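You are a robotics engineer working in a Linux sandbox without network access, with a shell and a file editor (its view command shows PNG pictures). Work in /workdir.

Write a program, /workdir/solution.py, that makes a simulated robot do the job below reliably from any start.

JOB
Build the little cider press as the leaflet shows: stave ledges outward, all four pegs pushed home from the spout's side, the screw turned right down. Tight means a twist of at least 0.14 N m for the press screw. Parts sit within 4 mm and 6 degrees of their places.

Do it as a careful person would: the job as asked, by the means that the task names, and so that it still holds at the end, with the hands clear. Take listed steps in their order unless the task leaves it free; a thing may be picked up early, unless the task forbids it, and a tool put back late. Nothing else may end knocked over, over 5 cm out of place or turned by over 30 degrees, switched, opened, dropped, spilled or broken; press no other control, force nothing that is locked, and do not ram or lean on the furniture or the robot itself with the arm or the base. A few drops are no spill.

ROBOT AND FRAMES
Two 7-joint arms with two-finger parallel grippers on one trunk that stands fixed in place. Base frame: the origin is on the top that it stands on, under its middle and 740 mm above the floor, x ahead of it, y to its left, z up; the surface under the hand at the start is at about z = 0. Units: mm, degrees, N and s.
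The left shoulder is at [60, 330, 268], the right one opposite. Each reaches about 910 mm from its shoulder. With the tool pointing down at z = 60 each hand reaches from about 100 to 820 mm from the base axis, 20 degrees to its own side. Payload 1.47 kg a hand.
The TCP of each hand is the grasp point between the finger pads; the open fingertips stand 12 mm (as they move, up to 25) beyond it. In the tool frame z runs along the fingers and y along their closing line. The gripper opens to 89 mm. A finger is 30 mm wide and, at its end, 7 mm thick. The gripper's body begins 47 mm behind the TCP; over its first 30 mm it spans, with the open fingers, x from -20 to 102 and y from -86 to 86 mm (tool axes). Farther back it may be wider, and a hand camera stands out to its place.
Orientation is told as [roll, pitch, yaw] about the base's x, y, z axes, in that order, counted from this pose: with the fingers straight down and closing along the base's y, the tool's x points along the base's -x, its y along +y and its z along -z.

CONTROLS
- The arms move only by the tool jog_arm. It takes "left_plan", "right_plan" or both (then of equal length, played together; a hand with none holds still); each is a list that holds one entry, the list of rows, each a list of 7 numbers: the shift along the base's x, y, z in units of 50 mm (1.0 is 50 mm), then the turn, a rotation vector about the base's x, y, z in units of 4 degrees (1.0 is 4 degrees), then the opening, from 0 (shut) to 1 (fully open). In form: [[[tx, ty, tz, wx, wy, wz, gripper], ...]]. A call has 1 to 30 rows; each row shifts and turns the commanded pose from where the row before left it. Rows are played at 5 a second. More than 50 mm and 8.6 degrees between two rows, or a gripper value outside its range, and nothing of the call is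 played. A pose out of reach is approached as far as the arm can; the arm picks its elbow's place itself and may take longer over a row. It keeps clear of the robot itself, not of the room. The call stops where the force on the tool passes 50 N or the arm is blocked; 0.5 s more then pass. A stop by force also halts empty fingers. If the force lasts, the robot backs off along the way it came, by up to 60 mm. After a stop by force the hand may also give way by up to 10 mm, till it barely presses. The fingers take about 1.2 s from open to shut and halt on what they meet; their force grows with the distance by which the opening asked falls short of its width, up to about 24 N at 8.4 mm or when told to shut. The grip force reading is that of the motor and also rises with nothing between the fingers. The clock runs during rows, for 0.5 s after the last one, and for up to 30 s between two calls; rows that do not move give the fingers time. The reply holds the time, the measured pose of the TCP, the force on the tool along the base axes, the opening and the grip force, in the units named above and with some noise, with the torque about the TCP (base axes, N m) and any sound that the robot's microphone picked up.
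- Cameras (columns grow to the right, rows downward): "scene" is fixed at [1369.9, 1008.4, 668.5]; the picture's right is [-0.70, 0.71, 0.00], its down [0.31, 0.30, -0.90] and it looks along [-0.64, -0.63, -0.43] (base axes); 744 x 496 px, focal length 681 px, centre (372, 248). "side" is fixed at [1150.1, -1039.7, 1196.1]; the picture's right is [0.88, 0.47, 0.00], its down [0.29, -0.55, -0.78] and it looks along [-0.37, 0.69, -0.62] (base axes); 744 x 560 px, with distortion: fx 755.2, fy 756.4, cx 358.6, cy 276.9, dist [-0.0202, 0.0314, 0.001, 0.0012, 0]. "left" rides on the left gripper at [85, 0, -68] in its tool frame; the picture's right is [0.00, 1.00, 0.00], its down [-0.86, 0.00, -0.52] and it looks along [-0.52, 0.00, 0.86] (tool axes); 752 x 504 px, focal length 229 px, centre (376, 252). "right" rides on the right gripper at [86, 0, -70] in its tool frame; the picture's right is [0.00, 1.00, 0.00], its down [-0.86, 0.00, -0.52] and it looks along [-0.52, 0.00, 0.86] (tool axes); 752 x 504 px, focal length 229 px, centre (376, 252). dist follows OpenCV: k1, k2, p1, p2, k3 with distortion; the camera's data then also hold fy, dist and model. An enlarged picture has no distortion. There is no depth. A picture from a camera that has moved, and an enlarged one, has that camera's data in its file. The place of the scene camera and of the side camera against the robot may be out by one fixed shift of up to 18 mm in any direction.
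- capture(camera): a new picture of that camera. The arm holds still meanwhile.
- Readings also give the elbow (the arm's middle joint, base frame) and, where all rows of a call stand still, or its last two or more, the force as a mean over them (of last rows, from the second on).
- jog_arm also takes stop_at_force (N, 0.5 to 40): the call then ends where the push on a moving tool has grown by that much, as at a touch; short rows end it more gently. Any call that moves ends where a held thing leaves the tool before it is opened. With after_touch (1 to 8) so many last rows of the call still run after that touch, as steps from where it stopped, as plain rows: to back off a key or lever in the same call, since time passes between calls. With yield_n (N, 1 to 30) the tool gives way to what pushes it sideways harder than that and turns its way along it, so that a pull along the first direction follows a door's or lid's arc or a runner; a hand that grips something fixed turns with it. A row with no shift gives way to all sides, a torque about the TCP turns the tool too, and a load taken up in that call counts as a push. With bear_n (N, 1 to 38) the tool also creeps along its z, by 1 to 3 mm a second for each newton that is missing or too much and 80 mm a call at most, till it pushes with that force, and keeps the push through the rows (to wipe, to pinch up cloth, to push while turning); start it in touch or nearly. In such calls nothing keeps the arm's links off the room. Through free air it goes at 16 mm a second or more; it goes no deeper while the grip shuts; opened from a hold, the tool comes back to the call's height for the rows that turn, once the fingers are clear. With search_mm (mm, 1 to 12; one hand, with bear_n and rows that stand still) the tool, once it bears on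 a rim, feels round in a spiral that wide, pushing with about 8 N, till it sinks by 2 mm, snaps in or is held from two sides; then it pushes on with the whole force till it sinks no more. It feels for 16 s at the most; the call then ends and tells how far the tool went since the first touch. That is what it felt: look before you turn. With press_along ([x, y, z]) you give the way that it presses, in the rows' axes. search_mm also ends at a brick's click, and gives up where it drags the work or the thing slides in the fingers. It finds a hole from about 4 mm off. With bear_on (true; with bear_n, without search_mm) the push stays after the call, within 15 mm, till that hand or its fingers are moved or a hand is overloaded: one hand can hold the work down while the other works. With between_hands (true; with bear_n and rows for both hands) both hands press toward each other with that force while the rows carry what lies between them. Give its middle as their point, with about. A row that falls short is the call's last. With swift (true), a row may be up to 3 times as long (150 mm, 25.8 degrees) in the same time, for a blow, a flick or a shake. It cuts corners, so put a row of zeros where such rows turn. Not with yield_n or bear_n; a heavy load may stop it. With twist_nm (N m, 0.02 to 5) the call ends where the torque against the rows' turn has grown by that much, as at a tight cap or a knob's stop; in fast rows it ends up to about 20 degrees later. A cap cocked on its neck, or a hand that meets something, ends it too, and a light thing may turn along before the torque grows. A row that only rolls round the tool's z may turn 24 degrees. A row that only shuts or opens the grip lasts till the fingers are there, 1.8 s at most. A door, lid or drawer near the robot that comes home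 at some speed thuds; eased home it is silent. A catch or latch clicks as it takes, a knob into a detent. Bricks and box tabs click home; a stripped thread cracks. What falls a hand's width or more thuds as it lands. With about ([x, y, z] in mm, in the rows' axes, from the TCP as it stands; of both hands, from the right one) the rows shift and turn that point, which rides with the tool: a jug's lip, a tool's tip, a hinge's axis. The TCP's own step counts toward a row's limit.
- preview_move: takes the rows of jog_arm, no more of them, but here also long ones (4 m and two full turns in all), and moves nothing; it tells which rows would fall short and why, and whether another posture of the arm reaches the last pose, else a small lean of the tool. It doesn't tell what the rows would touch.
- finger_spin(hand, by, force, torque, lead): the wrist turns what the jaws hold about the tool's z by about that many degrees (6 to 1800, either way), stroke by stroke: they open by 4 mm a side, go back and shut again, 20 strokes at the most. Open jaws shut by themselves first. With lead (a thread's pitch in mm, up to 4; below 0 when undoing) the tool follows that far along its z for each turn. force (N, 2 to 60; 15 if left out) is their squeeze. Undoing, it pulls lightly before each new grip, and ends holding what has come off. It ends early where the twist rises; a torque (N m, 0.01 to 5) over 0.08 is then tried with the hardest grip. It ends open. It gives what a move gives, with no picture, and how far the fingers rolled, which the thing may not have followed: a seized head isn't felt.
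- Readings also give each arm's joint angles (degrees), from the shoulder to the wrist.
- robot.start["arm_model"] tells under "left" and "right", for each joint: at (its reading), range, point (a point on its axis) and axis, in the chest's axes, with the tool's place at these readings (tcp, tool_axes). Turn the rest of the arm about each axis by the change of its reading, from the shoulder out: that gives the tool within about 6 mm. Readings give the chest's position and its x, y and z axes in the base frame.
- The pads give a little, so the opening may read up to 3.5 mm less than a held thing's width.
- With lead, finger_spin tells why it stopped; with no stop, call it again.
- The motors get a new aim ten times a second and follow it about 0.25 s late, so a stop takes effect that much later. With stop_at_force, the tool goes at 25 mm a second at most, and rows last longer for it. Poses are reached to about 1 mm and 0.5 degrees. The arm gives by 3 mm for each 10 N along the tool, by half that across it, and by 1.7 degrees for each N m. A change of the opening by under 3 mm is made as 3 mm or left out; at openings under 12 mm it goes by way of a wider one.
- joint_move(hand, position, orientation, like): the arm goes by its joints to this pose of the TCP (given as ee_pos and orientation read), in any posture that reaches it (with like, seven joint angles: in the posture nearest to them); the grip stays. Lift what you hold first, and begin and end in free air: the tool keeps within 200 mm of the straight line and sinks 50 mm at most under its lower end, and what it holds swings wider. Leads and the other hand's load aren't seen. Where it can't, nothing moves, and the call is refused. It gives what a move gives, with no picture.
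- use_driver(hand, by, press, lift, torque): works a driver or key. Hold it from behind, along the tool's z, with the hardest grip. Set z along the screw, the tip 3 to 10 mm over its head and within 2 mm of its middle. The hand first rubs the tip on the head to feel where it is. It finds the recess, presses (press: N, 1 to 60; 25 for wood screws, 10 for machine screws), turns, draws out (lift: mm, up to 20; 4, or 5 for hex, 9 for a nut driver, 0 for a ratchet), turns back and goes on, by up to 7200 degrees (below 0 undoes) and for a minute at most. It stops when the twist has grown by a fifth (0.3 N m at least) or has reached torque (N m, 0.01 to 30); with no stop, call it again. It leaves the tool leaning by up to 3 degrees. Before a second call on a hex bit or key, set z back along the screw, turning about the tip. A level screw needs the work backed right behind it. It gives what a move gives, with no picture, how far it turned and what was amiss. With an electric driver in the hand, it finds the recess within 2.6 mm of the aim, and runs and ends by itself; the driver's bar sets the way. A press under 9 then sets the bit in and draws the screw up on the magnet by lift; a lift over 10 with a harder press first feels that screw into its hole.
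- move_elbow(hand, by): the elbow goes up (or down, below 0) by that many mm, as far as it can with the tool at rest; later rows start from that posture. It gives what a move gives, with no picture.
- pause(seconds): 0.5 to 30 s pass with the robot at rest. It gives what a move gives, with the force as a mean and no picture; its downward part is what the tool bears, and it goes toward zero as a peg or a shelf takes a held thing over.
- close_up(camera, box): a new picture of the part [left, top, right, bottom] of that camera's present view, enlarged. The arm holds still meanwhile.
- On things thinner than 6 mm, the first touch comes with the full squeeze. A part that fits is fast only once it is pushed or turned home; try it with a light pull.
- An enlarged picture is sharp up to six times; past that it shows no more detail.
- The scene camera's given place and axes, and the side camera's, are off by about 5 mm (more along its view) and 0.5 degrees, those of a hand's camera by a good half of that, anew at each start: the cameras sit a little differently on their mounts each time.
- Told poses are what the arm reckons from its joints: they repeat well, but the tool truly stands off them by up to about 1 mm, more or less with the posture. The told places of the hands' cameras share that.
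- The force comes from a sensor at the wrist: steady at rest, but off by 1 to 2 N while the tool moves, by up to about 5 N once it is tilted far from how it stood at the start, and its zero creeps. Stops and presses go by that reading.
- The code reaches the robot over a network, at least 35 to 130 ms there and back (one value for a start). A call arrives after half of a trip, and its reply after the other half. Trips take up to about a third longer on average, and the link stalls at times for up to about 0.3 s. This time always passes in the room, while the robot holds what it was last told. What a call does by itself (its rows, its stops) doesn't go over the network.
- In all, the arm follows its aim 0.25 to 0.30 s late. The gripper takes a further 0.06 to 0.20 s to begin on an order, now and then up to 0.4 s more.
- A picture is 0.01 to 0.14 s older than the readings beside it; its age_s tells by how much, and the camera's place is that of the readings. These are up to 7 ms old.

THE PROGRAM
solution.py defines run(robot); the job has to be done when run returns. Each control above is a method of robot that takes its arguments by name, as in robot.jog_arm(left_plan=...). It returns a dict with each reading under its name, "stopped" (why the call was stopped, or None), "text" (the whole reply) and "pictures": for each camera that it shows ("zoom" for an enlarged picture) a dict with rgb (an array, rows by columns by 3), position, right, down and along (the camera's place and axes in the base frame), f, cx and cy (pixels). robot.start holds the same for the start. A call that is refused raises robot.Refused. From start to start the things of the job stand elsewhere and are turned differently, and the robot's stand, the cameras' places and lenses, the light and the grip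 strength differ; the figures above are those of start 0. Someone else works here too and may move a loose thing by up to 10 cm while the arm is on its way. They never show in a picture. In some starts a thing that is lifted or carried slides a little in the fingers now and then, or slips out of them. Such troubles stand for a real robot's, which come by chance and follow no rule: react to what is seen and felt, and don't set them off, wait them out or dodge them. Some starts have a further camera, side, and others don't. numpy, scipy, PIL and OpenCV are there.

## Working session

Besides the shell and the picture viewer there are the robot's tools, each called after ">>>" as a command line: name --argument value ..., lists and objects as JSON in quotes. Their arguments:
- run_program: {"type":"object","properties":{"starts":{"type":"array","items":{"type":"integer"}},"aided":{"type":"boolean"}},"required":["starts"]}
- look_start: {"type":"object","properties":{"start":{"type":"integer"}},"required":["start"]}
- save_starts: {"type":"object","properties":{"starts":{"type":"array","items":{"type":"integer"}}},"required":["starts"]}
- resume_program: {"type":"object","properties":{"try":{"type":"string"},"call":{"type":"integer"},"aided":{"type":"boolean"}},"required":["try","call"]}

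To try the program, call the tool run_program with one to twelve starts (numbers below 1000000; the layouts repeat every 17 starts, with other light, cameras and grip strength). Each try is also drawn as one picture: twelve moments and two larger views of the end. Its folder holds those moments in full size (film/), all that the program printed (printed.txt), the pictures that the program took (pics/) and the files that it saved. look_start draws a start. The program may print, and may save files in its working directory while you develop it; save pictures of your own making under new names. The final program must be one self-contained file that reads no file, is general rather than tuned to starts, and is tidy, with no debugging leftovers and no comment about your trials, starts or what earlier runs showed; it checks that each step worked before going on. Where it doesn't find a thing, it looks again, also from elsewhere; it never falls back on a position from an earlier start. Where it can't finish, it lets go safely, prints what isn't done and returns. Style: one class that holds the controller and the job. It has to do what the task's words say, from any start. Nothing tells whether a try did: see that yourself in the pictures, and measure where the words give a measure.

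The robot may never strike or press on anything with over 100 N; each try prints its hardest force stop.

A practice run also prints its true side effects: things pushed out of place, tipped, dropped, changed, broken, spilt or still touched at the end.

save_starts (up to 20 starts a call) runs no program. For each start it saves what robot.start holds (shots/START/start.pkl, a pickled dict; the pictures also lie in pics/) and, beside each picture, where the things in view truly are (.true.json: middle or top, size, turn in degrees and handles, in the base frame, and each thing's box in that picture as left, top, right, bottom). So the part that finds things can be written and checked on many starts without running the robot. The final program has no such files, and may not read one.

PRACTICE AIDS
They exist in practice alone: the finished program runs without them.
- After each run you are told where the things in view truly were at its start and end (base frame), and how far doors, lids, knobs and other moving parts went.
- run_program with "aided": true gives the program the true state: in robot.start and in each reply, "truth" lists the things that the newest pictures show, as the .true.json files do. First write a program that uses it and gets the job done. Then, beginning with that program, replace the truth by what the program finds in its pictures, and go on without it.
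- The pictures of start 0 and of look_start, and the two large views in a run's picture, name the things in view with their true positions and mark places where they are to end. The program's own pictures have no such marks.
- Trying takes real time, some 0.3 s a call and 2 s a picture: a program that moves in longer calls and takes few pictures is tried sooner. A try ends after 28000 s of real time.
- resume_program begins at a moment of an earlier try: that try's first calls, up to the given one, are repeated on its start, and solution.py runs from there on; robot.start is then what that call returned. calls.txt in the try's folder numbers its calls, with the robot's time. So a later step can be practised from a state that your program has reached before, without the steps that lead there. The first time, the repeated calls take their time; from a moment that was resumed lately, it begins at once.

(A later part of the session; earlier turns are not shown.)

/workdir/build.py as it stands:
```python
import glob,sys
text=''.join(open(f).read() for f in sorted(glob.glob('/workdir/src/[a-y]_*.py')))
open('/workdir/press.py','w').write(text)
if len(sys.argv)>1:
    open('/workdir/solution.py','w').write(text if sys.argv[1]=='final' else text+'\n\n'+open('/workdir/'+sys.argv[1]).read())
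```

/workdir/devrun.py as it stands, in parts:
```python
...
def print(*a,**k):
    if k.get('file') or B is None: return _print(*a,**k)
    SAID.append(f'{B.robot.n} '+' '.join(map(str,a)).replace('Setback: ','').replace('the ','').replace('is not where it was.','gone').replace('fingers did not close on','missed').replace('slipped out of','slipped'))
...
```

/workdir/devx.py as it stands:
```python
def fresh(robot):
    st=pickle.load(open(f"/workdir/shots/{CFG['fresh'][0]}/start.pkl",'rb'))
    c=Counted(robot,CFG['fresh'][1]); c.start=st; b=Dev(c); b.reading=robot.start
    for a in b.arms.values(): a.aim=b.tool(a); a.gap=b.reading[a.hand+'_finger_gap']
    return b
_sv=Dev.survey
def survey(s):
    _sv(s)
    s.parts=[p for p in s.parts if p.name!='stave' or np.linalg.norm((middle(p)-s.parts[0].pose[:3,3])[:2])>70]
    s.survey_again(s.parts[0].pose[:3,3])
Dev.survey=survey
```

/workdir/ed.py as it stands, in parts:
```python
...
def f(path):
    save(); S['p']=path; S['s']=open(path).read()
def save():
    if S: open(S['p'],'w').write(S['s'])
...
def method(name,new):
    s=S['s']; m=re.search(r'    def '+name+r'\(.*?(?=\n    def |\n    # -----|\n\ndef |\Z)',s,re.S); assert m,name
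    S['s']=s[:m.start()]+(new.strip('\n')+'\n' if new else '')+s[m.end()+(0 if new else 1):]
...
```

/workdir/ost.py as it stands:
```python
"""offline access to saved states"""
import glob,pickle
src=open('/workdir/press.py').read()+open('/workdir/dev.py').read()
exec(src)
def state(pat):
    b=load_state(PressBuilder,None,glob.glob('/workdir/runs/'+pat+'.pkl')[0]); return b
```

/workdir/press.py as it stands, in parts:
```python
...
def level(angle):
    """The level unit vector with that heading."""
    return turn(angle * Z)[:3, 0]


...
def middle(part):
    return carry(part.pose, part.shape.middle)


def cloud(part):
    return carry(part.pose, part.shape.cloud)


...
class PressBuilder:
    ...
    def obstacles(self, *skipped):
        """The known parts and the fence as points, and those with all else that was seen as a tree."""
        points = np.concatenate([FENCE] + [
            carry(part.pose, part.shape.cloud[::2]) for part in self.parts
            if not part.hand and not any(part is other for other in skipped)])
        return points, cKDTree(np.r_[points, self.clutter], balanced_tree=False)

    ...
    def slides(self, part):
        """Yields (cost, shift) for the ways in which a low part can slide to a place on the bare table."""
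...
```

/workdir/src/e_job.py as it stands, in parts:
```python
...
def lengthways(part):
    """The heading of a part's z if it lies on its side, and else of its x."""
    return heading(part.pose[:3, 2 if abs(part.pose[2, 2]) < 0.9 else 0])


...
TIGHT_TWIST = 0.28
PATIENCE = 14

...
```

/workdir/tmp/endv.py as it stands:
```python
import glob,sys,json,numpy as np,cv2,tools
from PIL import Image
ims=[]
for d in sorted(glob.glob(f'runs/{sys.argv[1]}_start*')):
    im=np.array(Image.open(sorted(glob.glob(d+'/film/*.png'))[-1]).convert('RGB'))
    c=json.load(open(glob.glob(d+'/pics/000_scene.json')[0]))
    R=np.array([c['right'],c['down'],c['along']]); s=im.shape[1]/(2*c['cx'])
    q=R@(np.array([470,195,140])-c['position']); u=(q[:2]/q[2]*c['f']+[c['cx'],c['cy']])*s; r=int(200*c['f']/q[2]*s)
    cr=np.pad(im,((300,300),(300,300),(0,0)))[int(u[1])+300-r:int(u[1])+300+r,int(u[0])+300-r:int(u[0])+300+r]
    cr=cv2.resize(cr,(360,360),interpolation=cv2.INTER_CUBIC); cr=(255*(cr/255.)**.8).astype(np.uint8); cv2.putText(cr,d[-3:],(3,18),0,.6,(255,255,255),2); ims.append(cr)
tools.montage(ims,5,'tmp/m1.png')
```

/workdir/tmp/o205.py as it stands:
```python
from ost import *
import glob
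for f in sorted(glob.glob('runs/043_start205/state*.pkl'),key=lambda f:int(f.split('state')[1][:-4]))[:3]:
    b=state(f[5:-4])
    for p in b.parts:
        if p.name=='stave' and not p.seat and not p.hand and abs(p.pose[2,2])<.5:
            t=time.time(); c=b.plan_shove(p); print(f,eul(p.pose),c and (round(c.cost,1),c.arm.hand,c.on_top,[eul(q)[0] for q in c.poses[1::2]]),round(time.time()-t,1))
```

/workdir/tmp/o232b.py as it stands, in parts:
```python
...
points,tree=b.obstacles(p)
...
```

```bash
cd /workdir && cat >> tmp/o205.py <<'E'
            print([(round(c,1),s.round()[:2].tolist(),len(b.obstacles(p)[1].query_ball_point(middle(p)+s,35)),len(b.obstacles(p)[1].query_ball_point(middle(p)+s,50))) for c,s in b.slides(p)])
E
timeout 300 ./p tmp/o205.py; grep -E "^5(1[0-9]|2[0-9]) " runs/043_start205/log.txt | cut -c1-80 | head -12
```

```text
runs/043_start205/state487.pkl ([579.0, -85.2, 16.6], [-164.6, 89.5, -78.1]) (np.float64(19.2), 'right', False, [[587.1, -202.8, 43.5], [582.9, -137.0, 43.5]]) 0.5
[(18.0, [-4.0, 60.0], 232, 523), (19.0, [-5.0, 80.0], 118, 429)]
runs/043_start205/state509.pkl ([579.9, -85.2, 17.5], [-1.0, 83.6, 85.5]) (np.float64(19.5), 'right', False, [[587.5, -202.8, 43.5], [582.2, -116.9, 43.5]]) 0.5
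[(19.0, [-5.0, 80.0], 148, 530)]
510 joint r 973.4 [628.1, -119.9, 114.0] [0.1, 0.3, -86.4] F [0.5, 0.3, -0.2] T 
511 jog_a r 974.8 [627.7, -119.9, 113.6] [0.1, 0.3, -86.5] F [0.43, 0.19, -0.59]
513 jog_a r 976.7 [579.0, -62.8, 88.7] [0.1, 0.2, -86.4] F [0.34, 0.59, -0.72] T
515 joint r 979.7 [578.1, -63.4, 88.7] [0.1, 0.3, -86.5] F [0.2, 0.3, -0.5] T [-
516 jog_a r 980.9 [578.0, -63.3, 88.6] [0.1, 0.2, -86.5] F [0.33, 0.34, -0.48] T
517 jog_a r 982.3 [578.1, -63.3, 88.6] [0.1, 0.2, -86.5] F [0.33, 0.31, -0.51] T
518 jog_a r 985.3 [577.5, -62.9, 38.8] [0.1, 0.2, -86.5] F [0.43, 0.37, -0.55] T
519 jog_a r 991.9 [586.9, -210.8, 39.6] [0.1, 0.3, -86.5] F [0.3, 0.2, -0.4] T [
520 jog_a r 993.6 [587.9, -229.2, 39.4] [0.1, 0.2, -86.5] F [0.48, 0.34, -0.57] 
521 jog_a r 995.4 [587.6, -225.8, 88.8] [0.1, 0.2, -86.5] F [0.28, 0.24, -0.36] 
522 jog_a r 997.2 [587.6, -225.8, 88.8] [0.1, 0.2, -86.5] F [0.43, 0.28, -0.55] 
523 joint r 999.9 [451.4, -298.5, 342.5] [-0.1, 12.1, 179.8] F [0.6, 0.4, -0.5] 
```

```bash
cd /workdir && cat > tmp/e5.py <<'E'
from ed import *
f('src/e_job.py')
method('slides','''    def slides(self, part):
        """Yields (cost, shift) for the ways in which a low part can slide to the bare table, grazing things at most."""
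        (points, tree), body, bare = self.obstacles(part), cloud(part), cKDTree(self.table[:, :2])
        low, high = body[:, 2].min() + 4, body[:, 2].max() + 2
        walls = np.r_[self.clutter, points[points[:, 2] < high]]
        walls = walls[(walls[:, 2] > low) & (cKDTree(body[:, :2]).query(walls[:, :2])[0] > 4), :2]
        for side in range(0, 360, 45) if high - low < 75 else ():
            way, across, met = level(lengthways(part) + side), level(lengthways(part) + side + 90), False
            core = cKDTree((body - 0.5 * np.outer((body - middle(part)) @ across, across))[:, :2])
            front = body[body @ way > max(body @ way) - 8].mean(0)
            for far in range(5, 201, 5):
                met = met | np.isfinite(core.query(walls - far * way[:2], distance_upper_bound=1.5)[0])
                if met.sum() > 8:
                    break
                if far >= 40 and far % 20 == 0 and bare.query((front + (far + 25) * way)[:2])[0] < 20:
                    crowding = min(len(tree.query_ball_point(middle(part) + far * way, 35)), 100)
                    yield far / 20 + crowding / 5 + 2 * (side % 180 > 0), far * way
''')
save()
E
./p tmp/e5.py; ./p build.py; timeout 400 ./p tmp/o232b.py | tail -3;timeout 300 ./p tmp/o205.py
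```

```text
[(2.0, array([-33.,  22.,   0.])), (5.0, array([-83.,  56.,   0.])), (6.0, array([-99.,  67.,   0.])), (12.0, array([-50.,  34.,   0.])), (12.4, array([-66.,  45.,   0.])), (13.0, array([-39.,  -8.,   0.])), (14.2, array([-59., -11.,   0.]))] 0.1805884838104248
(np.float64(8.894913122883626), 'right', np.True_, [([453.2, 36.6, 93.5], [-169.2, 0.0, 180.0]), ([453.2, 36.6, 43.5], [-169.2, 0.0, 180.0]), ([411.8, 64.7, 43.5], [-169.2, 0.0, 180.0]), ([365.5, 96.1, 43.5], [-169.2, 0.0, 180.0])]) 2.6715874671936035
[-90.0, -43.00000000000054, -71.00000000000004] <class 'float'>
runs/043_start205/state487.pkl ([579.0, -85.2, 16.6], [-164.6, 89.5, -78.1]) (np.float64(9.2), 'right', False, [[578.0, -63.1, 39.4], [588.4, -228.7, 39.4]]) 0.9
[(22.0, [2.0, -40.0], 298, 549), (23.0, [4.0, -60.0], 224, 620), (24.0, [5.0, -80.0], 153, 499), (25.0, [6.0, -100.0], 147, 343), (22.2, [7.0, -120.0], 81, 226), (12.4, [9.0, -140.0], 27, 94), (8.0, [10.0, -160.0], 0, 19), (9.0, [11.0, -180.0], 0, 0), (10.0, [12.0, -200.0], 0, 0), (23.0, [-4.0, 60.0], 232, 523), (24.0, [-5.0, 80.0], 118, 429)]
runs/043_start205/state509.pkl ([579.9, -85.2, 17.5], [-1.0, 83.6, 85.5]) (np.float64(8.5), 'right', False, [[578.8, -63.0, 38.9], [589.0, -228.7, 38.9]]) 1.1
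[(23.0, [4.0, -60.0], 214, 606), (24.0, [5.0, -80.0], 144, 531), (25.0, [6.0, -100.0], 182, 392), (26.0, [7.0, -120.0], 127, 287), (18.6, [9.0, -140.0], 58, 146), (8.0, [10.0, -160.0], 0, 53), (9.0, [11.0, -180.0], 0, 0), (10.0, [12.0, -200.0], 0, 0), (23.0, [-4.0, 60.0], 245, 583), (24.0, [-5.0, 80.0], 148, 530), (25.0, [-6.0, 100.0], 151, 421), (26.0, [-7.0, 120.0], 148, 312), (22.2, [-9.0, 140.0], 76, 225), (14.2, [-10.0, 160.0], 31, 83), (9.0, [-11.0, 180.0], 0, 28), (10.0, [-12.0, 200.0], 0, 0)]
```

```bash
cd /workdir && echo '{"calls":330,"setbacks":13,"parts":11,"state":"/workdir/runs/047_start232/state555.pkl"}' > cfg.json; ./p build.py dev.py
```

```text
(no output)
```

>>> resume_program --try "047_start232" --call 555

```text
start 232: the program ran to its end; ended at 1335 s after 212 calls; force stops 0; side effects: none; picture: runs/049_start232/film.png
truly, at the start (base frame, mm): press bed middle [502.0, 182.0, 36.0], turned 92.0 degrees; basket stave middle [597.0, -231.0, 58.0], turned -2.0 degrees; basket stave middle [598.0, -181.0, 58.0], turned -2.0 degrees; basket stave middle [600.0, -131.0, 58.0], turned -2.0 degrees; basket stave middle [601.0, -81.0, 58.0], turned -2.0 degrees; basket stave middle [603.0, -31.0, 58.0], turned -2.0 degrees; basket stave middle [525.0, -229.0, 58.0], turned -2.0 degrees; basket stave middle [526.0, -179.0, 58.0], turned -2.0 degrees; basket stave middle [528.0, -129.0, 58.0], turned -2.0 degrees; basket stave middle [529.0, -79.0, 58.0], turned -2.0 degrees; basket stave middle [531.0, -29.0, 58.0], turned -2.0 degrees; iron hoop middle [418.0, -181.0, 18.0], turned 88.0 degrees; pressing plate middle [453.0, 406.0, 62.0], turned -72.0 degrees; oak upright middle [304.0, 418.0, 101.0], turned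 -31.0 degrees; oak upright middle [237.0, 591.0, 18.0], turned -151.0 degrees; dark peg middle [583.0, 395.0, 22.0], turned 90.0 degrees
truly, at the end (base frame, mm): press bed middle [502.0, 182.0, 36.0], turned 92.0 degrees; basket stave middle [441.0, 196.0, 102.0], turned 165.0 degrees; basket stave middle [459.0, 222.0, 102.0], turned 128.0 degrees; basket stave middle [442.0, 164.0, 102.0], turned -160.0 degrees; basket stave middle [523.0, 141.0, 102.0], turned -51.0 degrees; basket stave middle [609.0, 327.0, 6.0], turned 77.0 degrees; basket stave middle [462.0, 139.0, 102.0], turned -124.0 degrees; basket stave middle [493.0, 130.0, 102.0], turned -88.0 degrees; basket stave middle [540.0, 199.0, 102.0], turned 20.0 degrees; basket stave middle [489.0, 234.0, 102.0], turned 92.0 degrees; basket stave middle [519.0, 225.0, 102.0], turned 57.0 degrees; iron hoop middle [491.0, 182.0, 142.0], turned -88.0 degrees; pressing plate middle [453.0, 406.0, 62.0], turned -72.0 degrees; oak upright middle [304.0, 418.0, 101.0], turned -31.0 degrees; oak upright middle [237.0, 591.0, 18.0], turned -151.0 degrees; dark peg middle [583.0, 395.0, 22.0], turned 90.0 degrees
581 stave cannot be gripped where it was.; 586 stave gone; 627 stave cannot be gripped where it was.; 656 stave cannot be gripped where it was.; 705 stave did not go into its place.; 767 Not done: hoop, pressing plate, uprights, lower pegs, crossbeam, upper pegs, screw.
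placed 11 real 337
```

```bash
cd /workdir && ./lg 049_start232 556 770 170 | grep -v "^# stave" | grep -E "^#|\[.row" | cut -c1-170 | head -70; grep -E "^(56[6-9]|61[3-5]|64[1-4]) " runs/049_start232/log.txt | cut -c1-130; grep -c leant runs/049_start232/log.txt
```

```text
# fit inspect stave [ 1.57 -0.83 0.76 -0.28 -1.36 3.69] s0.59/0.58
566 r 908.8 [452.5,37.1,43.4] [-0.1,0.1,10.6] F [0.0,0.1,0.8] T [-0.01,0.06,0.01] g 0.0 ["row 20: F
568 r 917.8 [381.5,87.8,24.4] [-0.1,0.1,10.7] F [-0.6,0.3,2.3] T [0.09,0.08,0.02] g 0.0 ["row 10: F
# 581 survey_again [386. 83. 12.] new [('stave',([496.5,13.7,9.9],[60.1,-69.3,-91.5]),(0.57))] missing {} 20
# EXC the stave cannot be gripped where it was
#state 581 ['stave']
# 581 aside stave
# inspect stave ([496.5,13.7,9.9],[60.1,-69.3,-91.5]) right grip ([28.6,-11.5,48.3],[69.9,45.0,-89.3]) 0
# fit inspect stave [ 0.81 -1.3 0.68 0.1 0.46 1.71] s0.59/0.60
# EXC the stave is not where it was
#state 586 ['stave']
# 598 survey_again [455. 38. 11.] new [('stave',([496.1,13.8,9.5],[58.3,-69.1,-89.5]),(0.56))] missing {} 19
#state 598 ['stave']
# 598 aside stave
# inspect stave ([496.1,13.8,9.5],[58.3,-69.1,-89.5]) left grip ([28.6,-11.6,48.6],[-20.9,89.8,-180.0]) 0
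# fit inspect stave [ 1.36 -0.09 0.32 0.11 -0.03 0.45] s0.63/0.63
612 r 1016.9 [441.6,47.2,35.2] [-0.2,-0.2,-166.1] F [0.1,-0.1,1.1] T [0.04,0.03,0.03] g 0.0 ["row 24: F
# 627 survey_again [464. 1. 11.] new [('stave',([411.8,58.8,11.2],[-131.2,87.4,-102.8]),(0.55))] missing {} 20
# EXC the stave cannot be gripped where it was
#state 627 ['stave']
# 627 aside stave
# inspect stave ([411.8,58.8,11.2],[-131.2,87.4,-102.8]) left grip ([-27.2,-1.9,48.3],[-86.9,45.0,-89.2]) 0
# fit inspect stave [ 3.51 1.87 97.19 -4.17 179.5 -0.05] s0.63/0.62
641 r 1086.9 [454.9,36.4,35.1] [0.0,0.2,-163.6] F [0.2,0.0,1.1] T [0.04,0.02,0.02] g 0.0 ["row 18: F
# 656 survey_again [421. 56. 7.] new [] missing {} 8
# EXC the stave cannot be gripped where it was
#state 656 ['stave']
# 656 aside stave
# inspect stave ([465.4,32.8,4.6],[16.4,-86.7,-44.9]) right grip ([21.6,0.0,92.5],[0.0,60.0,180.0]) 27
# fit inspect stave [-0.88 -0.12 0.39 -0.21 -1.17 -3.25] s0.64/0.63
# put stave right cost 25.9 ([430.0,-380.0,0.0],[-90.0,0.0,0.0])
# fit held stave [ 0.36 -0.19 -0.52 0.08 0.04 -0.12] s0.62 2s
674 r 1152.6 [429.5,-403.6,93.2] [0.0,-60.1,90.1] F [0.8,-0.2,1.3] T [0.04,0.12,0.13] g 27.3 ["row 10: F
# enter True [ 0.74 -0.13 -1.11 0.14 0.06 0.09]
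# fit sits stave [-0.31 0.17 0.62 0.16 0.01 -0.29] s0.68
# sits True short [ 0.44 0.03 1.02 0.3 0.07 -0.2 ]
#state 677 ['stave']
# 677 aside stave
# inspect stave ([430.0,-380.4,1.0],[-90.2,0.1,0.3]) right grip ([0.0,0.0,91.0],[90.0,0.0,180.0]) 11
# fit inspect stave [ 1.23 0.13 0.44 -0.07 0.02 0.19] s0.65/0.68
# put stave right cost 9.7 ([370.0,10.0,0.0],[180.0,0.0,0.0])
# fit held stave [-0.03 0.06 0.18 0.13 0.03 -0.03] s0.69 1s
692 r 1205.4 [369.8,10.3,102.2] [0.0,0.1,89.9] F [-0.1,-0.3,1.4] T [0.0,0.08,0.02] g 10.8 ["row 8: F
# 705 survey_again [370. 10. 0.] new [] missing {} 10
# EXC the stave did not go into its place
#state 705 ['stave']
# 705 aside stave
# put stave right cost 0.0 ([370.0,70.0,0.0],[45.0,0.0,0.0])
# fit held stave [-0.04 -0.05 2.42 0.19 0.02 -0.04] s0.55 1s
712 r 1236.1 [370.4,69.8,94.6] [0.0,-0.1,-45.1] F [0.0,0.2,1.0] T [-0.02,0.03,0.03] g 10.8 ["row 8: F
# enter True [-0.17 -0.31 -0.07 -0.08 0.19 -0.06]
# fit sits stave [-0.24 -1.67 1.12 -0.48 -0.13 -0.04] s0.63
# sits True short [-0.41 -1.98 2.55 -0.56 0.07 -0.11]
#state 715 ['stave']
# inspect stave ([371.1,68.3,2.5],[44.9,0.1,-0.6]) left grip ([0.0,0.0,91.0],[-90.0,0.0,180.0]) 11
# fit inspect stave [ 0.75 -0.99 -0.86 0.37 -0.01 0.25] s0.60/0.68
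# put stave left cost 6.3 [1]
# fit guide bed [ 0.43 -0.12 -0.18 -0. -0. -0. ] 0.73
# fit held stave [-0.07 -0.16 1.13 -0.1 0.05 -0.01] s0.64/0.49 1s
# fit guide bed [ 0.01 0. 0.06 -0. -0.01 -0.01] 0.74
737 l 1280.0 [458.8,223.3,146.7] [-0.2,0.0,-141.5] F [-0.4,0.1,1.5] T [0.0,0.02,-0.01] g 10.8 ["row 15: F
# enter True [ 0.48 -0.37 0.26 -0.03 -0.04 -0.17]
# fit sits stave [-0.32 0.55 -0.04 0.14 -0.25 -2.06] s0.67/0.54
# sits True short 0.2
#state 741 ['stave']
# inspect hoop ([419.2,-180.9,10.3],[88.2,0.2,0.3]) left grip ([0.0,77.0,26.9],[-90.0,0.0,180.0]) 8
# fit inspect hoop [ 1.13 -0.51 0.08 0.34 -1.18 0.14] s0.64/0.69
# put hoop left cost 1.5 [10]
# fit guide bed [-0.39 0.9 -0.18 0. -0. -0.02] 0.76
# fit held hoop [-0.64 -0.17 0.31 0.09 -0.18 -0.13] s0.69/0.59 2s
566 jog_a r 908.8 [452.5, 37.1, 43.4] [-0.1, 0.1, 10.6] F [0.0, 0.1, 0.8] T [-0.01, 0.06, 0.01] g 0.0 ["stopped in row 20 (right h
567 jog_a r 915.4 [399.9, 73.4, 29.6] [-0.1, 0.1, 10.7] F [0.4, 0.1, 0.5] T [0.01, 0.06, 0.01] g 0.0 
568 jog_a r 917.8 [381.5, 87.8, 24.4] [-0.1, 0.1, 10.7] F [-0.6, 0.3, 2.3] T [0.09, 0.08, 0.02] g 0.0 ["stopped in row 10 (right h
569 jog_a r 919.6 [386.0, 84.8, 74.2] [-0.1, 0.0, 10.6] F [0.08, 0.16, 0.37] T [-0.02, 0.04, 0.01] g 0.0 
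613 jog_a r 1022.7 [453.2, 1.6, 34.2] [-0.1, -0.2, -166.1] F [-0.82, 0.44, 1.92] T [-0.02, 0.0, 0.01] g 0.0 
614 jog_a r 1024.5 [452.0, 5.9, 84.4] [-0.2, -0.2, -166.1] F [-0.04, -0.03, 0.44] T [0.01, 0.03, 0.02] g 0.0 
615 jog_a r 1026.3 [452.0, 6.0, 84.3] [-0.2, -0.2, -166.1] F [0.18, 0.18, 0.23] T [0.01, 0.05, 0.03] g 30.0 
641 jog_a r 1086.9 [454.9, 36.4, 35.1] [0.0, 0.2, -163.6] F [0.2, 0.0, 1.1] T [0.04, 0.02, 0.02] g 0.0 ["stopped in row 18 (right 
642 jog_a r 1092.7 [414.0, 59.2, 35.2] [0.0, 0.1, -163.5] F [0.11, -1.01, 3.24] T [-0.01, 0.1, 0.03] g 0.0 
643 jog_a r 1094.5 [418.5, 56.4, 84.0] [0.0, 0.1, -163.5] F [-0.12, 0.06, 0.45] T [0.0, 0.01, 0.02] g 0.0 
644 jog_a r 1096.3 [418.7, 56.5, 84.8] [0.0, 0.1, -163.5] F [0.0, 0.09, 0.29] T [0.02, 0.0, 0.01] g 30.0 
0
```

```bash
cd /workdir && sed -i 's/^PATIENCE = 14/PATIENCE = 21/' src/e_job.py && mv devx.py tmp/devx_fresh.py && ./p build.py && ./p build.py final && awk 'length>120' solution.py | wc -l && grep -c "^class " solution.py && (./p -m pyflakes solution.py 2>&1 | head -5); grep -n "def slides" -A68 solution.py; cp solution.py tmp/solution_050.py; rm -rf tmp/src_050; cp -r src tmp/src_050
```

```text
0
1
python3.13: No module named pyflakes
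1624:    def slides(self, part):
1625-        """Yields (cost, shift) for the ways in which a low part can slide to the bare table, grazing things at most."""
1626-        (points, tree), body, bare = self.obstacles(part), cloud(part), cKDTree(self.table[:, :2])
1627-        low, high = body[:, 2].min() + 4, body[:, 2].max() + 2
1628-        walls = np.r_[self.clutter, points[points[:, 2] < high]]
1629-        walls = walls[(walls[:, 2] > low) & (cKDTree(body[:, :2]).query(walls[:, :2])[0] > 4), :2]
1630-        for side in range(0, 360, 45) if high - low < 75 else ():
1631-            way, across, met = level(lengthways(part) + side), level(lengthways(part) + side + 90), False
1632-            core = cKDTree((body - 0.5 * np.outer((body - middle(part)) @ across, across))[:, :2])
1633-            front = body[body @ way > max(body @ way) - 8].mean(0)
1634-            for far in range(5, 201, 5):
1635-                met = met | np.isfinite(core.query(walls - far * way[:2], distance_upper_bound=1.5)[0])
1636-                if met.sum() > 8:
1637-                    break
1638-                if far >= 40 and far % 20 == 0 and bare.query((front + (far + 25) * way)[:2])[0] < 20:
1639-                    crowding = min(len(tree.query_ball_point(middle(part) + far * way, 35)), 100)
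1640-                    yield far / 20 + crowding / 5 + 2 * (side % 180 > 0), far * way
1641-
1642-    def plan_shove(self, part):
1643-        """A stroke of the shut fingers that slides the part free, from behind it or bearing on its top.
1644-
1645-        Among strokes that are nearly as good as each other, chance decides, so that tries differ.
1646-        """
1647-        (points, tree), body, best = self.obstacles(part), cloud(part), SimpleNamespace(cost=np.inf)
1648-        spots = middle(part) + np.outer([0, -0.3, 0.3, -0.6, 0.6], part.shape.radius * level(lengthways(part)))
1649-        tops = [body[np.linalg.norm((body - spot)[:, :2], axis=1) < 10] for spot in spots]
1650-        tops = [np.r_[top.mean(0)[:2], top[:, 2].max() - 3] for top in tops if len(top)]
1651-        for cost, stroke in sorted(self.slides(part), key=lambda slide: slide[0]):
1652-            way = unit(stroke)
1653-            rear = body[body @ way < min(body @ way) + 8]
1654-            touches = [(np.r_[rear.mean(0)[:2], rear[:, 2].min() + 4] - 25 * way, spin, 0) for spin in (0, 180)]
1655-            touches += [(top, spin, 3 + max((top - middle(part)) @ way / 3, 0))
1656-                        for top in tops for spin in range(0, 360, 45)]
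1657-            for arm, (spot, spin, risk) in itertools.product(self.arms.values(), touches):
1658-                tool = pointing_down(spot + fingertip(0) * Z, heading(way) + spin)
1659-                poses = [shift(offset) @ tool for offset in (50 * Z, 0 * Z, stroke / 2, stroke + 6 * way)]
1660-                total = cost + risk + self.rng.uniform(0, 2)
1661-                if total < best.cost and (total := total + self.effort(arm, poses, [0] * 4, points, tree)) < best.cost:
1662-                    best = SimpleNamespace(cost=total, arm=arm, poses=poses, way=way, on_top=risk > 0)
1663-        return best if np.isfinite(best.cost) else None
1664-
1665-    # -------------------------------------------------------------------- handling
1666-
1667-    def lose(self, part):
1668-        """Forgets a part that is not where it was, and notes where to begin looking for it."""
1669-        place = self.arms[part.hand].aim[:3, 3] if part.hand else middle(part)
1670-        spots = sorted((np.array([*spot, 0.0]) for spot in SEARCH_SPOTS), key=lambda s: np.linalg.norm(s - place))
1671-        self.unsearched = [place, *(self.unsearched or spots)]
1672-        self.parts = [other for other in self.parts if other is not part]
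1673-
1674-    def note_miss(self, part, grip):
1675-        """Remembers a grip that failed; after several, the part is sought anew."""
1676-        part.misses.append(grip.pose)
1677-        if len(part.misses) > 3:
1678-            self.lose(part)
1679-
1680-    def note_touch(self, arm):
1681-        """Remembers as an obstacle what the open fingertips came down on."""
1682-        ends = np.mgrid[-15:16:1.5, arm.gap / 2:arm.gap / 2 + 7:1.4, :1].reshape(3, -1).T + fingertip(arm.gap) * Z
1683-        points = carry(self.tool(arm), np.r_[ends, ends * [1, -1, 1]])
1684-        points[:, 2] = points[:, 2].min() + 1
1685-        self.clutter, self.felt = np.r_[self.clutter, points], np.r_[self.felt, points]
1686-
1687-    def inspect(self, arm, part, grip):
1688-        """Measures a loose part from two places, and ends facing it with the fingers open."""
1689-        tree, views = self.obstacles()[1], []
1690-        front = part.pose @ grip.pose @ shift(-50 * Z)
1691-        for offset in ([-60, 45, -25], [-60, -45, -25], [-75, 0, -25], [0, 60, 0], [0, -60, 0], [0, 0, -30]):
1692-            aside = front @ shift(offset)
```

>>> run_program --starts '[233,234,235,236,237,238,239,240,241,242]'

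```text
start 233: the program ran to its end; ended at 1477 s after 822 calls; force stops 0; side effects: none; picture: runs/050_start233/film.png
truly, at the start (base frame, mm): press bed middle [470.0, 194.0, 36.0], turned 90.0 degrees; basket stave middle [602.0, -247.0, 58.0], turned -3.0 degrees; basket stave middle [605.0, -197.0, 58.0], turned -3.0 degrees; basket stave middle [608.0, -147.0, 58.0], turned -3.0 degrees; basket stave middle [611.0, -97.0, 58.0], turned -3.0 degrees; basket stave middle [614.0, -48.0, 58.0], turned -3.0 degrees; basket stave middle [530.0, -243.0, 58.0], turned -3.0 degrees; basket stave middle [533.0, -193.0, 58.0], turned -3.0 degrees; basket stave middle [536.0, -143.0, 58.0], turned -3.0 degrees; basket stave middle [539.0, -93.0, 58.0], turned -3.0 degrees; basket stave middle [542.0, -43.0, 58.0], turned -3.0 degrees; iron hoop middle [425.0, -192.0, 18.0], turned 87.0 degrees; pressing plate middle [491.0, 485.0, 62.0], turned 88.0 degrees; oak upright middle [489.0, 539.0, 37.0], turned 120.0 degrees; oak upright middle [330.0, 462.0, 101.0], turned 39.0 degrees; dark peg middle [678.0, 447.0, 11.0], turned -88.0 degrees
truly, at the end (base frame, mm): press bed middle [470.0, 194.0, 36.0], turned 90.0 degrees; basket stave middle [409.0, 210.0, 102.0], turned 162.0 degrees; basket stave middle [428.0, 152.0, 102.0], turned -126.0 degrees; basket stave middle [409.0, 178.0, 102.0], turned -162.0 degrees; basket stave middle [459.0, 246.0, 102.0], turned 90.0 degrees; basket stave middle [508.0, 210.0, 102.0], turned 18.0 degrees; basket stave middle [489.0, 152.0, 102.0], turned -53.0 degrees; basket stave middle [459.0, 142.0, 102.0], turned -90.0 degrees; basket stave middle [428.0, 235.0, 102.0], turned 127.0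 degrees; basket stave middle [508.0, 178.0, 102.0], turned -18.0 degrees; basket stave middle [489.0, 236.0, 102.0], turned 54.0 degrees; iron hoop middle [459.0, 194.0, 142.0], turned 90.0 degrees; pressing plate middle [459.0, 194.0, 120.0], turned 22.0 degrees; oak upright middle [458.0, 312.0, 123.0], turned 90.0 degrees; oak upright middle [459.0, 76.0, 123.0], turned -90.0 degrees; dark peg middle [468.0, 76.0, 210.0], turned 91.0 degrees
Setback: the stave is caught.
The press is built.

start 234: the program ran to its end; ended at 1473 s after 834 calls; force stops 0; side effects: none; picture: runs/050_start234/film.png
truly, at the start (base frame, mm): press bed middle [487.0, 182.0, 36.0], turned 94.0 degrees; basket stave middle [601.0, -223.0, 58.0], turned 1.0 degrees; basket stave middle [601.0, -173.0, 58.0], turned 1.0 degrees; basket stave middle [600.0, -123.0, 58.0], turned 1.0 degrees; basket stave middle [599.0, -73.0, 58.0], turned 1.0 degrees; basket stave middle [598.0, -23.0, 58.0], turned 1.0 degrees; basket stave middle [529.0, -224.0, 58.0], turned 1.0 degrees; basket stave middle [529.0, -174.0, 58.0], turned 1.0 degrees; basket stave middle [528.0, -124.0, 58.0], turned 1.0 degrees; basket stave middle [527.0, -74.0, 58.0], turned 1.0 degrees; basket stave middle [526.0, -24.0, 58.0], turned 1.0 degrees; iron hoop middle [421.0, -181.0, 18.0], turned 91.0 degrees; pressing plate middle [485.0, 455.0, 62.0], turned 90.0 degrees; oak upright middle [416.0, 313.0, 59.0], turned -176.0 degrees; oak upright middle [325.0, 349.0, 101.0], turned 128.0 degrees; dark peg middle [583.0, 395.0, 22.0], turned 90.0 degrees
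truly, at the end (base frame, mm): press bed middle [487.0, 182.0, 36.0], turned 94.0 degrees; basket stave middle [426.0, 193.0, 102.0], turned 166.0 degrees; basket stave middle [448.0, 137.0, 102.0], turned -122.0 degrees; basket stave middle [428.0, 162.0, 102.0], turned -158.0 degrees; basket stave middle [443.0, 220.0, 102.0], turned 130.0 degrees; basket stave middle [526.0, 168.0, 102.0], turned -14.0 degrees; basket stave middle [509.0, 141.0, 102.0], turned -50.0 degrees; basket stave middle [479.0, 129.0, 102.0], turned -86.0 degrees; basket stave middle [524.0, 200.0, 102.0], turned 21.0 degrees; basket stave middle [504.0, 225.0, 102.0], turned 58.0 degrees; basket stave middle [473.0, 232.0, 102.0], turned 94.0 degrees; iron hoop middle [477.0, 181.0, 142.0], turned -86.0 degrees; pressing plate middle [477.0, 181.0, 120.0], turned 42.0 degrees; oak upright middle [483.0, 63.0, 123.0], turned -87.0 degrees; oak upright middle [468.0, 299.0, 123.0], turned 94.0 degrees; dark peg middle [476.0, 299.0, 210.0], turned 94.0 degrees
The press is built.

start 235: the program ran to its end; ended at 1449 s after 821 calls; force stops 0; side effects: none; picture: runs/050_start235/film.png
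truly, at the start (base frame, mm): press bed middle [494.0, 176.0, 36.0], turned 88.0 degrees; basket stave middle [609.0, -237.0, 58.0], turned -1.0 degrees; basket stave middle [610.0, -187.0, 58.0], turned -1.0 degrees; basket stave middle [611.0, -137.0, 58.0], turned -1.0 degrees; basket stave middle [612.0, -87.0, 58.0], turned -1.0 degrees; basket stave middle [613.0, -37.0, 58.0], turned -1.0 degrees; basket stave middle [537.0, -235.0, 58.0], turned -1.0 degrees; basket stave middle [538.0, -185.0, 58.0], turned -1.0 degrees; basket stave middle [539.0, -135.0, 58.0], turned -1.0 degrees; basket stave middle [540.0, -85.0, 58.0], turned -1.0 degrees; basket stave middle [541.0, -35.0, 58.0], turned -1.0 degrees; iron hoop middle [430.0, -188.0, 18.0], turned 89.0 degrees; pressing plate middle [474.0, 481.0, 62.0], turned -154.0 degrees; oak upright middle [285.0, 372.0, 101.0], turned -15.0 degrees; oak upright middle [472.0, 404.0, 28.0], turned 94.0 degrees; dark peg middle [584.0, 395.0, 22.0], turned 90.0 degrees
truly, at the end (base frame, mm): press bed middle [494.0, 176.0, 36.0], turned 88.0 degrees; basket stave middle [435.0, 195.0, 102.0], turned 160.0 degrees; basket stave middle [451.0, 136.0, 102.0], turned -128.0 degrees; basket stave middle [433.0, 162.0, 102.0], turned -164.0 degrees; basket stave middle [533.0, 190.0, 102.0], turned 15.0 degrees; basket stave middle [531.0, 159.0, 102.0], turned -20.0 degrees; basket stave middle [512.0, 134.0, 102.0], turned -56.0 degrees; basket stave middle [481.0, 125.0, 102.0], turned -93.0 degrees; basket stave middle [485.0, 228.0, 102.0], turned 88.0 degrees; basket stave middle [515.0, 217.0, 102.0], turned 51.0 degrees; basket stave middle [454.0, 219.0, 102.0], turned 124.0 degrees; iron hoop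 middle [483.0, 175.0, 142.0], turned 87.0 degrees; pressing plate middle [482.0, 175.0, 120.0], turned -21.0 degrees; oak upright middle [478.0, 58.0, 123.0], turned -92.0 degrees; oak upright middle [488.0, 294.0, 123.0], turned 87.0 degrees; dark peg middle [496.0, 294.0, 210.0], turned 87.0 degrees
Setback: the bed is not where it was.
The press is built.

start 236: the program ran to its end; ended at 1735 s after 966 calls; force stops 0; side effects: none; picture: runs/050_start236/film.png
truly, at the start (base frame, mm): press bed middle [485.0, 190.0, 36.0], turned 90.0 degrees; basket stave middle [601.0, -213.0, 58.0], turned 2.0 degrees; basket stave middle [599.0, -163.0, 58.0], turned 2.0 degrees; basket stave middle [598.0, -113.0, 58.0], turned 2.0 degrees; basket stave middle [597.0, -63.0, 58.0], turned 2.0 degrees; basket stave middle [595.0, -13.0, 58.0], turned 2.0 degrees; basket stave middle [529.0, -215.0, 58.0], turned 2.0 degrees; basket stave middle [527.0, -165.0, 58.0], turned 2.0 degrees; basket stave middle [526.0, -115.0, 58.0], turned 2.0 degrees; basket stave middle [525.0, -65.0, 58.0], turned 2.0 degrees; basket stave middle [523.0, -15.0, 58.0], turned 2.0 degrees; iron hoop middle [420.0, -172.0, 18.0], turned 92.0 degrees; pressing plate middle [474.0, 439.0, 62.0], turned -162.0 degrees; oak upright middle [260.0, 600.0, 16.0], turned 58.0 degrees; oak upright middle [327.0, 367.0, 21.0], turned -124.0 degrees; dark peg middle [634.0, 397.0, 17.0], turned -81.0 degrees
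truly, at the end (base frame, mm): press bed middle [485.0, 191.0, 36.0], turned 91.0 degrees; basket stave middle [424.0, 207.0, 102.0], turned 162.0 degrees; basket stave middle [444.0, 149.0, 102.0], turned -125.0 degrees; basket stave middle [424.0, 174.0, 102.0], turned -162.0 degrees; basket stave middle [474.0, 139.0, 102.0], turned -89.0 degrees; basket stave middle [472.0, 243.0, 102.0], turned 91.0 degrees; basket stave middle [504.0, 149.0, 102.0], turned -53.0 degrees; basket stave middle [442.0, 232.0, 102.0], turned 127.0 degrees; basket stave middle [522.0, 207.0, 102.0], turned 18.0 degrees; basket stave middle [523.0, 175.0, 102.0], turned -17.0 degrees; basket stave middle [503.0, 233.0, 102.0], turned 55.0 degrees; iron hoop middle [474.0, 191.0, 142.0], turned 91.0 degrees; pressing plate middle [474.0, 190.0, 120.0], turned -178.0 degrees; oak upright middle [472.0, 309.0, 123.0], turned -89.0 degrees; oak upright middle [475.0, 73.0, 123.0], turned -89.0 degrees; dark peg middle [480.0, 309.0, 210.0], turned 90.0 degrees
Setback: the stave is not where it was.
Setback: the peg slipped out of the left hand.
The press is built.

start 237: the program ran to its end; ended at 1443 s after 815 calls; force stops 0; side effects: none; picture: runs/050_start237/film.png
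truly, at the start (base frame, mm): press bed middle [493.0, 216.0, 36.0], turned 2.0 degrees; basket stave middle [615.0, -231.0, 58.0], turned 1.0 degrees; basket stave middle [614.0, -181.0, 58.0], turned 1.0 degrees; basket stave middle [614.0, -131.0, 58.0], turned 1.0 degrees; basket stave middle [613.0, -81.0, 58.0], turned 1.0 degrees; basket stave middle [613.0, -31.0, 58.0], turned 1.0 degrees; basket stave middle [543.0, -232.0, 58.0], turned 1.0 degrees; basket stave middle [542.0, -182.0, 58.0], turned 1.0 degrees; basket stave middle [542.0, -132.0, 58.0], turned 1.0 degrees; basket stave middle [541.0, -82.0, 58.0], turned 1.0 degrees; basket stave middle [541.0, -32.0, 58.0], turned 1.0 degrees; iron hoop middle [435.0, -188.0, 18.0], turned 91.0 degrees; pressing plate middle [447.0, 461.0, 62.0], turned 108.0 degrees; oak upright middle [429.0, 350.0, 101.0], turned 82.0 degrees; oak upright middle [321.0, 382.0, 101.0], turned -62.0 degrees; dark peg middle [648.0, 355.0, 6.0], turned -105.0 degrees
truly, at the end (base frame, mm): press bed middle [493.0, 216.0, 36.0], turned 2.0 degrees; basket stave middle [452.0, 195.0, 102.0], turned -142.0 degrees; basket stave middle [479.0, 178.0, 102.0], turned -106.0 degrees; basket stave middle [545.0, 230.0, 102.0], turned 2.0 degrees; basket stave middle [511.0, 179.0, 102.0], turned -70.0 degrees; basket stave middle [534.0, 259.0, 102.0], turned 38.0 degrees; basket stave middle [441.0, 225.0, 102.0], turned -177.0 degrees; basket stave middle [475.0, 276.0, 102.0], turned 110.0 degrees; basket stave middle [536.0, 199.0, 102.0], turned -34.0 degrees; basket stave middle [507.0, 278.0, 102.0], turned 75.0 degrees; basket stave middle [450.0, 256.0, 102.0], turned 146.0 degrees; iron hoop middle [494.0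, 228.0, 142.0], turned 3.0 degrees; pressing plate middle [494.0, 227.0, 120.0], turned 27.0 degrees; oak upright middle [611.0, 232.0, 123.0], turned -178.0 degrees; oak upright middle [375.0, 222.0, 123.0], turned -178.0 degrees; dark peg middle [376.0, 215.0, 210.0], turned -178.0 degrees
The press is built.

start 238: the program ran to its end; ended at 1355 s after 770 calls; force stops 0; side effects: none; picture: runs/050_start238/film.png
truly, at the start (base frame, mm): press bed middle [486.0, 190.0, 36.0], turned 101.0 degrees; basket stave middle [603.0, -235.0, 58.0], turned -2.0 degrees; basket stave middle [606.0, -185.0, 58.0], turned -2.0 degrees; basket stave middle [608.0, -135.0, 58.0], turned -2.0 degrees; basket stave middle [610.0, -85.0, 58.0], turned -2.0 degrees; basket stave middle [612.0, -35.0, 58.0], turned -2.0 degrees; basket stave middle [531.0, -232.0, 58.0], turned -2.0 degrees; basket stave middle [534.0, -182.0, 58.0], turned -2.0 degrees; basket stave middle [536.0, -132.0, 58.0], turned -2.0 degrees; basket stave middle [538.0, -82.0, 58.0], turned -2.0 degrees; basket stave middle [540.0, -32.0, 58.0], turned -2.0 degrees; iron hoop middle [425.0, -182.0, 18.0], turned 88.0 degrees; pressing plate middle [447.0, 497.0, 62.0], turned -97.0 degrees; oak upright middle [292.0, 432.0, 101.0], turned 50.0 degrees; oak upright middle [327.0, 529.0, 101.0], turned 159.0 degrees; dark peg middle [666.0, 362.0, 6.0], turned -127.0 degrees
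truly, at the end (base frame, mm): press bed middle [486.0, 190.0, 36.0], turned 101.0 degrees; basket stave middle [423.0, 194.0, 102.0], turned 172.0 degrees; basket stave middle [452.0, 142.0, 102.0], turned -115.0 degrees; basket stave middle [483.0, 137.0, 102.0], turned -80.0 degrees; basket stave middle [437.0, 224.0, 102.0], turned 136.0 degrees; basket stave middle [525.0, 182.0, 102.0], turned -7.0 degrees; basket stave middle [429.0, 163.0, 102.0], turned -151.0 degrees; basket stave middle [512.0, 152.0, 102.0], turned -43.0 degrees; basket stave middle [520.0, 213.0, 102.0], turned 28.0 degrees; basket stave middle [496.0, 235.0, 102.0], turned 65.0 degrees; basket stave middle [464.0, 239.0, 102.0], turned 100.0 degrees; iron hoop middle [474.0, 188.0, 142.0], turned -79.0 degrees; pressing plate middle [474.0, 188.0, 120.0], turned -125.0 degrees; oak upright middle [452.0, 304.0, 123.0], turned 100.0 degrees; oak upright middle [496.0, 72.0, 123.0], turned 101.0 degrees; dark peg middle [460.0, 305.0, 210.0], turned 95.0 degrees
The press is built.

start 239: the program ran to its end; ended at 1545 s after 888 calls; force stops 0; side effects: none; picture: runs/050_start239/film.png
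truly, at the start (base frame, mm): press bed middle [448.0, 190.0, 36.0], turned 81.0 degrees; basket stave middle [619.0, -222.0, 58.0], turned 3.0 degrees; basket stave middle [617.0, -172.0, 58.0], turned 3.0 degrees; basket stave middle [614.0, -122.0, 58.0], turned 3.0 degrees; basket stave middle [611.0, -72.0, 58.0], turned 3.0 degrees; basket stave middle [609.0, -22.0, 58.0], turned 3.0 degrees; basket stave middle [547.0, -226.0, 58.0], turned 3.0 degrees; basket stave middle [545.0, -176.0, 58.0], turned 3.0 degrees; basket stave middle [542.0, -126.0, 58.0], turned 3.0 degrees; basket stave middle [539.0, -76.0, 58.0], turned 3.0 degrees; basket stave middle [537.0, -26.0, 58.0], turned 3.0 degrees; iron hoop middle [423.0, -203.0, 18.0], turned -94.0 degrees; pressing plate middle [452.0, 464.0, 62.0], turned -112.0 degrees; oak upright middle [300.0, 421.0, 101.0], turned 73.0 degrees; oak upright middle [297.0, 515.0, 101.0], turned 150.0 degrees; dark peg middle [584.0, 395.0, 22.0], turned 90.0 degrees
truly, at the end (base frame, mm): press bed middle [448.0, 190.0, 36.0], turned 81.0 degrees; basket stave middle [390.0, 215.0, 102.0], turned 153.0 degrees; basket stave middle [400.0, 155.0, 102.0], turned -135.0 degrees; basket stave middle [385.0, 184.0, 102.0], turned -171.0 degrees; basket stave middle [482.0, 169.0, 102.0], turned -27.0 degrees; basket stave middle [472.0, 228.0, 102.0], turned 45.0 degrees; basket stave middle [459.0, 146.0, 102.0], turned -63.0 degrees; basket stave middle [428.0, 141.0, 102.0], turned -99.0 degrees; basket stave middle [413.0, 238.0, 102.0], turned 117.0 degrees; basket stave middle [488.0, 200.0, 102.0], turned 9.0 degrees; basket stave middle [444.0, 243.0, 102.0], turned 81.0 degrees; iron hoop middle [436.0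, 192.0, 142.0], turned -99.0 degrees; pressing plate middle [436.0, 190.0, 120.0], turned -153.0 degrees; oak upright middle [455.0, 308.0, 123.0], turned 81.0 degrees; oak upright middle [418.0, 75.0, 123.0], turned 81.0 degrees; dark peg middle [462.0, 306.0, 210.0], turned 81.0 degrees
Setback: the plate slipped out of the left hand.
Setback: the left arm was held up on its way.
Setback: the beam slipped out of the left hand.
The press is built.

start 240: the program ran to its end; ended at 1382 s after 764 calls; force stops 0; side effects: none; picture: runs/050_start240/film.png
truly, at the start (base frame, mm): press bed middle [507.0, 182.0, 36.0], turned 85.0 degrees; basket stave middle [602.0, -241.0, 58.0], turned -4.0 degrees; basket stave middle [606.0, -191.0, 58.0], turned -4.0 degrees; basket stave middle [609.0, -141.0, 58.0], turned -4.0 degrees; basket stave middle [612.0, -91.0, 58.0], turned -4.0 degrees; basket stave middle [616.0, -41.0, 58.0], turned -4.0 degrees; basket stave middle [530.0, -236.0, 58.0], turned -4.0 degrees; basket stave middle [534.0, -186.0, 58.0], turned -4.0 degrees; basket stave middle [537.0, -136.0, 58.0], turned -4.0 degrees; basket stave middle [540.0, -87.0, 58.0], turned -4.0 degrees; basket stave middle [544.0, -37.0, 58.0], turned -4.0 degrees; iron hoop middle [426.0, -184.0, 18.0], turned 86.0 degrees; pressing plate middle [473.0, 467.0, 62.0], turned 1.0 degrees; oak upright middle [312.0, 432.0, 101.0], turned 179.0 degrees; oak upright middle [311.0, 520.0, 101.0], turned -130.0 degrees; dark peg middle [599.0, 418.0, 22.0], turned 92.0 degrees
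truly, at the end (base frame, mm): press bed middle [507.0, 182.0, 36.0], turned 85.0 degrees; basket stave middle [448.0, 203.0, 102.0], turned 157.0 degrees; basket stave middle [462.0, 144.0, 102.0], turned -131.0 degrees; basket stave middle [491.0, 131.0, 102.0], turned -95.0 degrees; basket stave middle [546.0, 195.0, 102.0], turned 13.0 degrees; basket stave middle [500.0, 234.0, 102.0], turned 85.0 degrees; basket stave middle [445.0, 171.0, 102.0], turned -167.0 degrees; basket stave middle [522.0, 138.0, 102.0], turned -59.0 degrees; basket stave middle [543.0, 163.0, 102.0], turned -23.0 degrees; basket stave middle [530.0, 222.0, 102.0], turned 49.0 degrees; basket stave middle [469.0, 227.0, 102.0], turned 121.0 degrees; iron hoop middle [497.0, 183.0, 142.0], turned 85.0 degrees; pressing plate middle [496.0, 183.0, 120.0], turned 8.0 degrees; oak upright middle [506.0, 301.0, 123.0], turned -95.0 degrees; oak upright middle [485.0, 66.0, 123.0], turned 85.0 degrees; dark peg middle [514.0, 300.0, 210.0], turned 85.0 degrees
The press is built.

start 241: the program ran to its end; ended at 1366 s after 778 calls; force stops 0; side effects: none; picture: runs/050_start241/film.png
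truly, at the start (base frame, mm): press bed middle [493.0, 204.0, 36.0], turned 173.0 degrees; basket stave middle [626.0, -187.0, 58.0], turned 7.0 degrees; basket stave middle [620.0, -137.0, 58.0], turned 7.0 degrees; basket stave middle [614.0, -87.0, 58.0], turned 7.0 degrees; basket stave middle [608.0, -38.0, 58.0], turned 7.0 degrees; basket stave middle [602.0, 12.0, 58.0], turned 7.0 degrees; basket stave middle [555.0, -195.0, 58.0], turned 7.0 degrees; basket stave middle [548.0, -146.0, 58.0], turned 7.0 degrees; basket stave middle [542.0, -96.0, 58.0], turned 7.0 degrees; basket stave middle [536.0, -47.0, 58.0], turned 7.0 degrees; basket stave middle [530.0, 3.0, 58.0], turned 7.0 degrees; iron hoop middle [442.0, -164.0, 18.0], turned 97.0 degrees; pressing plate middle [474.0, 428.0, 62.0], turned 77.0 degrees; oak upright middle [387.0, 408.0, 112.0], turned 93.0 degrees; oak upright middle [285.0, 444.0, 101.0], turned -134.0 degrees; dark peg middle [631.0, 382.0, 15.0], turned -24.0 degrees
truly, at the end (base frame, mm): press bed middle [493.0, 204.0, 36.0], turned 173.0 degrees; basket stave middle [440.0, 199.0, 102.0], turned 173.0 degrees; basket stave middle [470.0, 146.0, 102.0], turned -115.0 degrees; basket stave middle [502.0, 142.0, 102.0], turned -79.0 degrees; basket stave middle [514.0, 239.0, 102.0], turned 65.0 degrees; basket stave middle [537.0, 218.0, 102.0], turned 29.0 degrees; basket stave middle [446.0, 168.0, 102.0], turned -151.0 degrees; basket stave middle [543.0, 187.0, 102.0], turned -7.0 degrees; basket stave middle [530.0, 157.0, 102.0], turned -43.0 degrees; basket stave middle [482.0, 243.0, 102.0], turned 101.0 degrees; basket stave middle [454.0, 228.0, 102.0], turned 137.0 degrees; iron hoop middle [492.0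, 193.0, 142.0], turned 173.0 degrees; pressing plate middle [492.0, 192.0, 120.0], turned 105.0 degrees; oak upright middle [609.0, 178.0, 123.0], turned -8.0 degrees; oak upright middle [375.0, 207.0, 123.0], turned 173.0 degrees; dark peg middle [376.0, 215.0, 210.0], turned -7.0 degrees
The press is built.

start 242: the program ran to its end; ended at 1398 s after 803 calls; force stops 0; side effects: none; picture: runs/050_start242/film.png
truly, at the start (base frame, mm): press bed middle [463.0, 197.0, 36.0], turned 85.0 degrees; basket stave middle [615.0, -243.0, 58.0], turned -4.0 degrees; basket stave middle [619.0, -193.0, 58.0], turned -4.0 degrees; basket stave middle [623.0, -143.0, 58.0], turned -4.0 degrees; basket stave middle [627.0, -93.0, 58.0], turned -4.0 degrees; basket stave middle [631.0, -43.0, 58.0], turned -4.0 degrees; basket stave middle [543.0, -237.0, 58.0], turned -4.0 degrees; basket stave middle [547.0, -187.0, 58.0], turned -4.0 degrees; basket stave middle [551.0, -138.0, 58.0], turned -4.0 degrees; basket stave middle [555.0, -88.0, 58.0], turned -4.0 degrees; basket stave middle [559.0, -38.0, 58.0], turned -4.0 degrees; iron hoop middle [426.0, -205.0, 18.0], turned 67.0 degrees; pressing plate middle [469.0, 455.0, 62.0], turned 81.0 degrees; oak upright middle [313.0, 339.0, 101.0], turned 95.0 degrees; oak upright middle [454.0, 524.0, 44.0], turned -53.0 degrees; dark peg middle [678.0, 414.0, 6.0], turned 168.0 degrees
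truly, at the end (base frame, mm): press bed middle [463.0, 197.0, 36.0], turned 85.0 degrees; basket stave middle [403.0, 218.0, 102.0], turned 157.0 degrees; basket stave middle [417.0, 158.0, 102.0], turned -131.0 degrees; basket stave middle [401.0, 186.0, 102.0], turned -167.0 degrees; basket stave middle [499.0, 177.0, 102.0], turned -23.0 degrees; basket stave middle [485.0, 237.0, 102.0], turned 49.0 degrees; basket stave middle [478.0, 153.0, 102.0], turned -59.0 degrees; basket stave middle [447.0, 146.0, 102.0], turned -95.0 degrees; basket stave middle [502.0, 209.0, 102.0], turned 13.0 degrees; basket stave middle [456.0, 249.0, 102.0], turned 85.0 degrees; basket stave middle [425.0, 242.0, 102.0], turned 121.0 degrees; iron hoop middle [451.0, 198.0, 142.0], turned -95.0 degrees; pressing plate middle [451.0, 198.0, 120.0], turned 48.0 degrees; oak upright middle [441.0, 80.0, 123.0], turned 85.0 degrees; oak upright middle [462.0, 315.0, 123.0], turned 85.0 degrees; dark peg middle [450.0, 79.0, 210.0], turned -94.0 degrees
The press is built.
```

```bash
cd /workdir; grep -l leant runs/050*/*.txt | head; timeout 300 ./p tmp/endv.py 050; cmp solution.py runs/050_start239/solution.py && echo same
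```

```text
same
```

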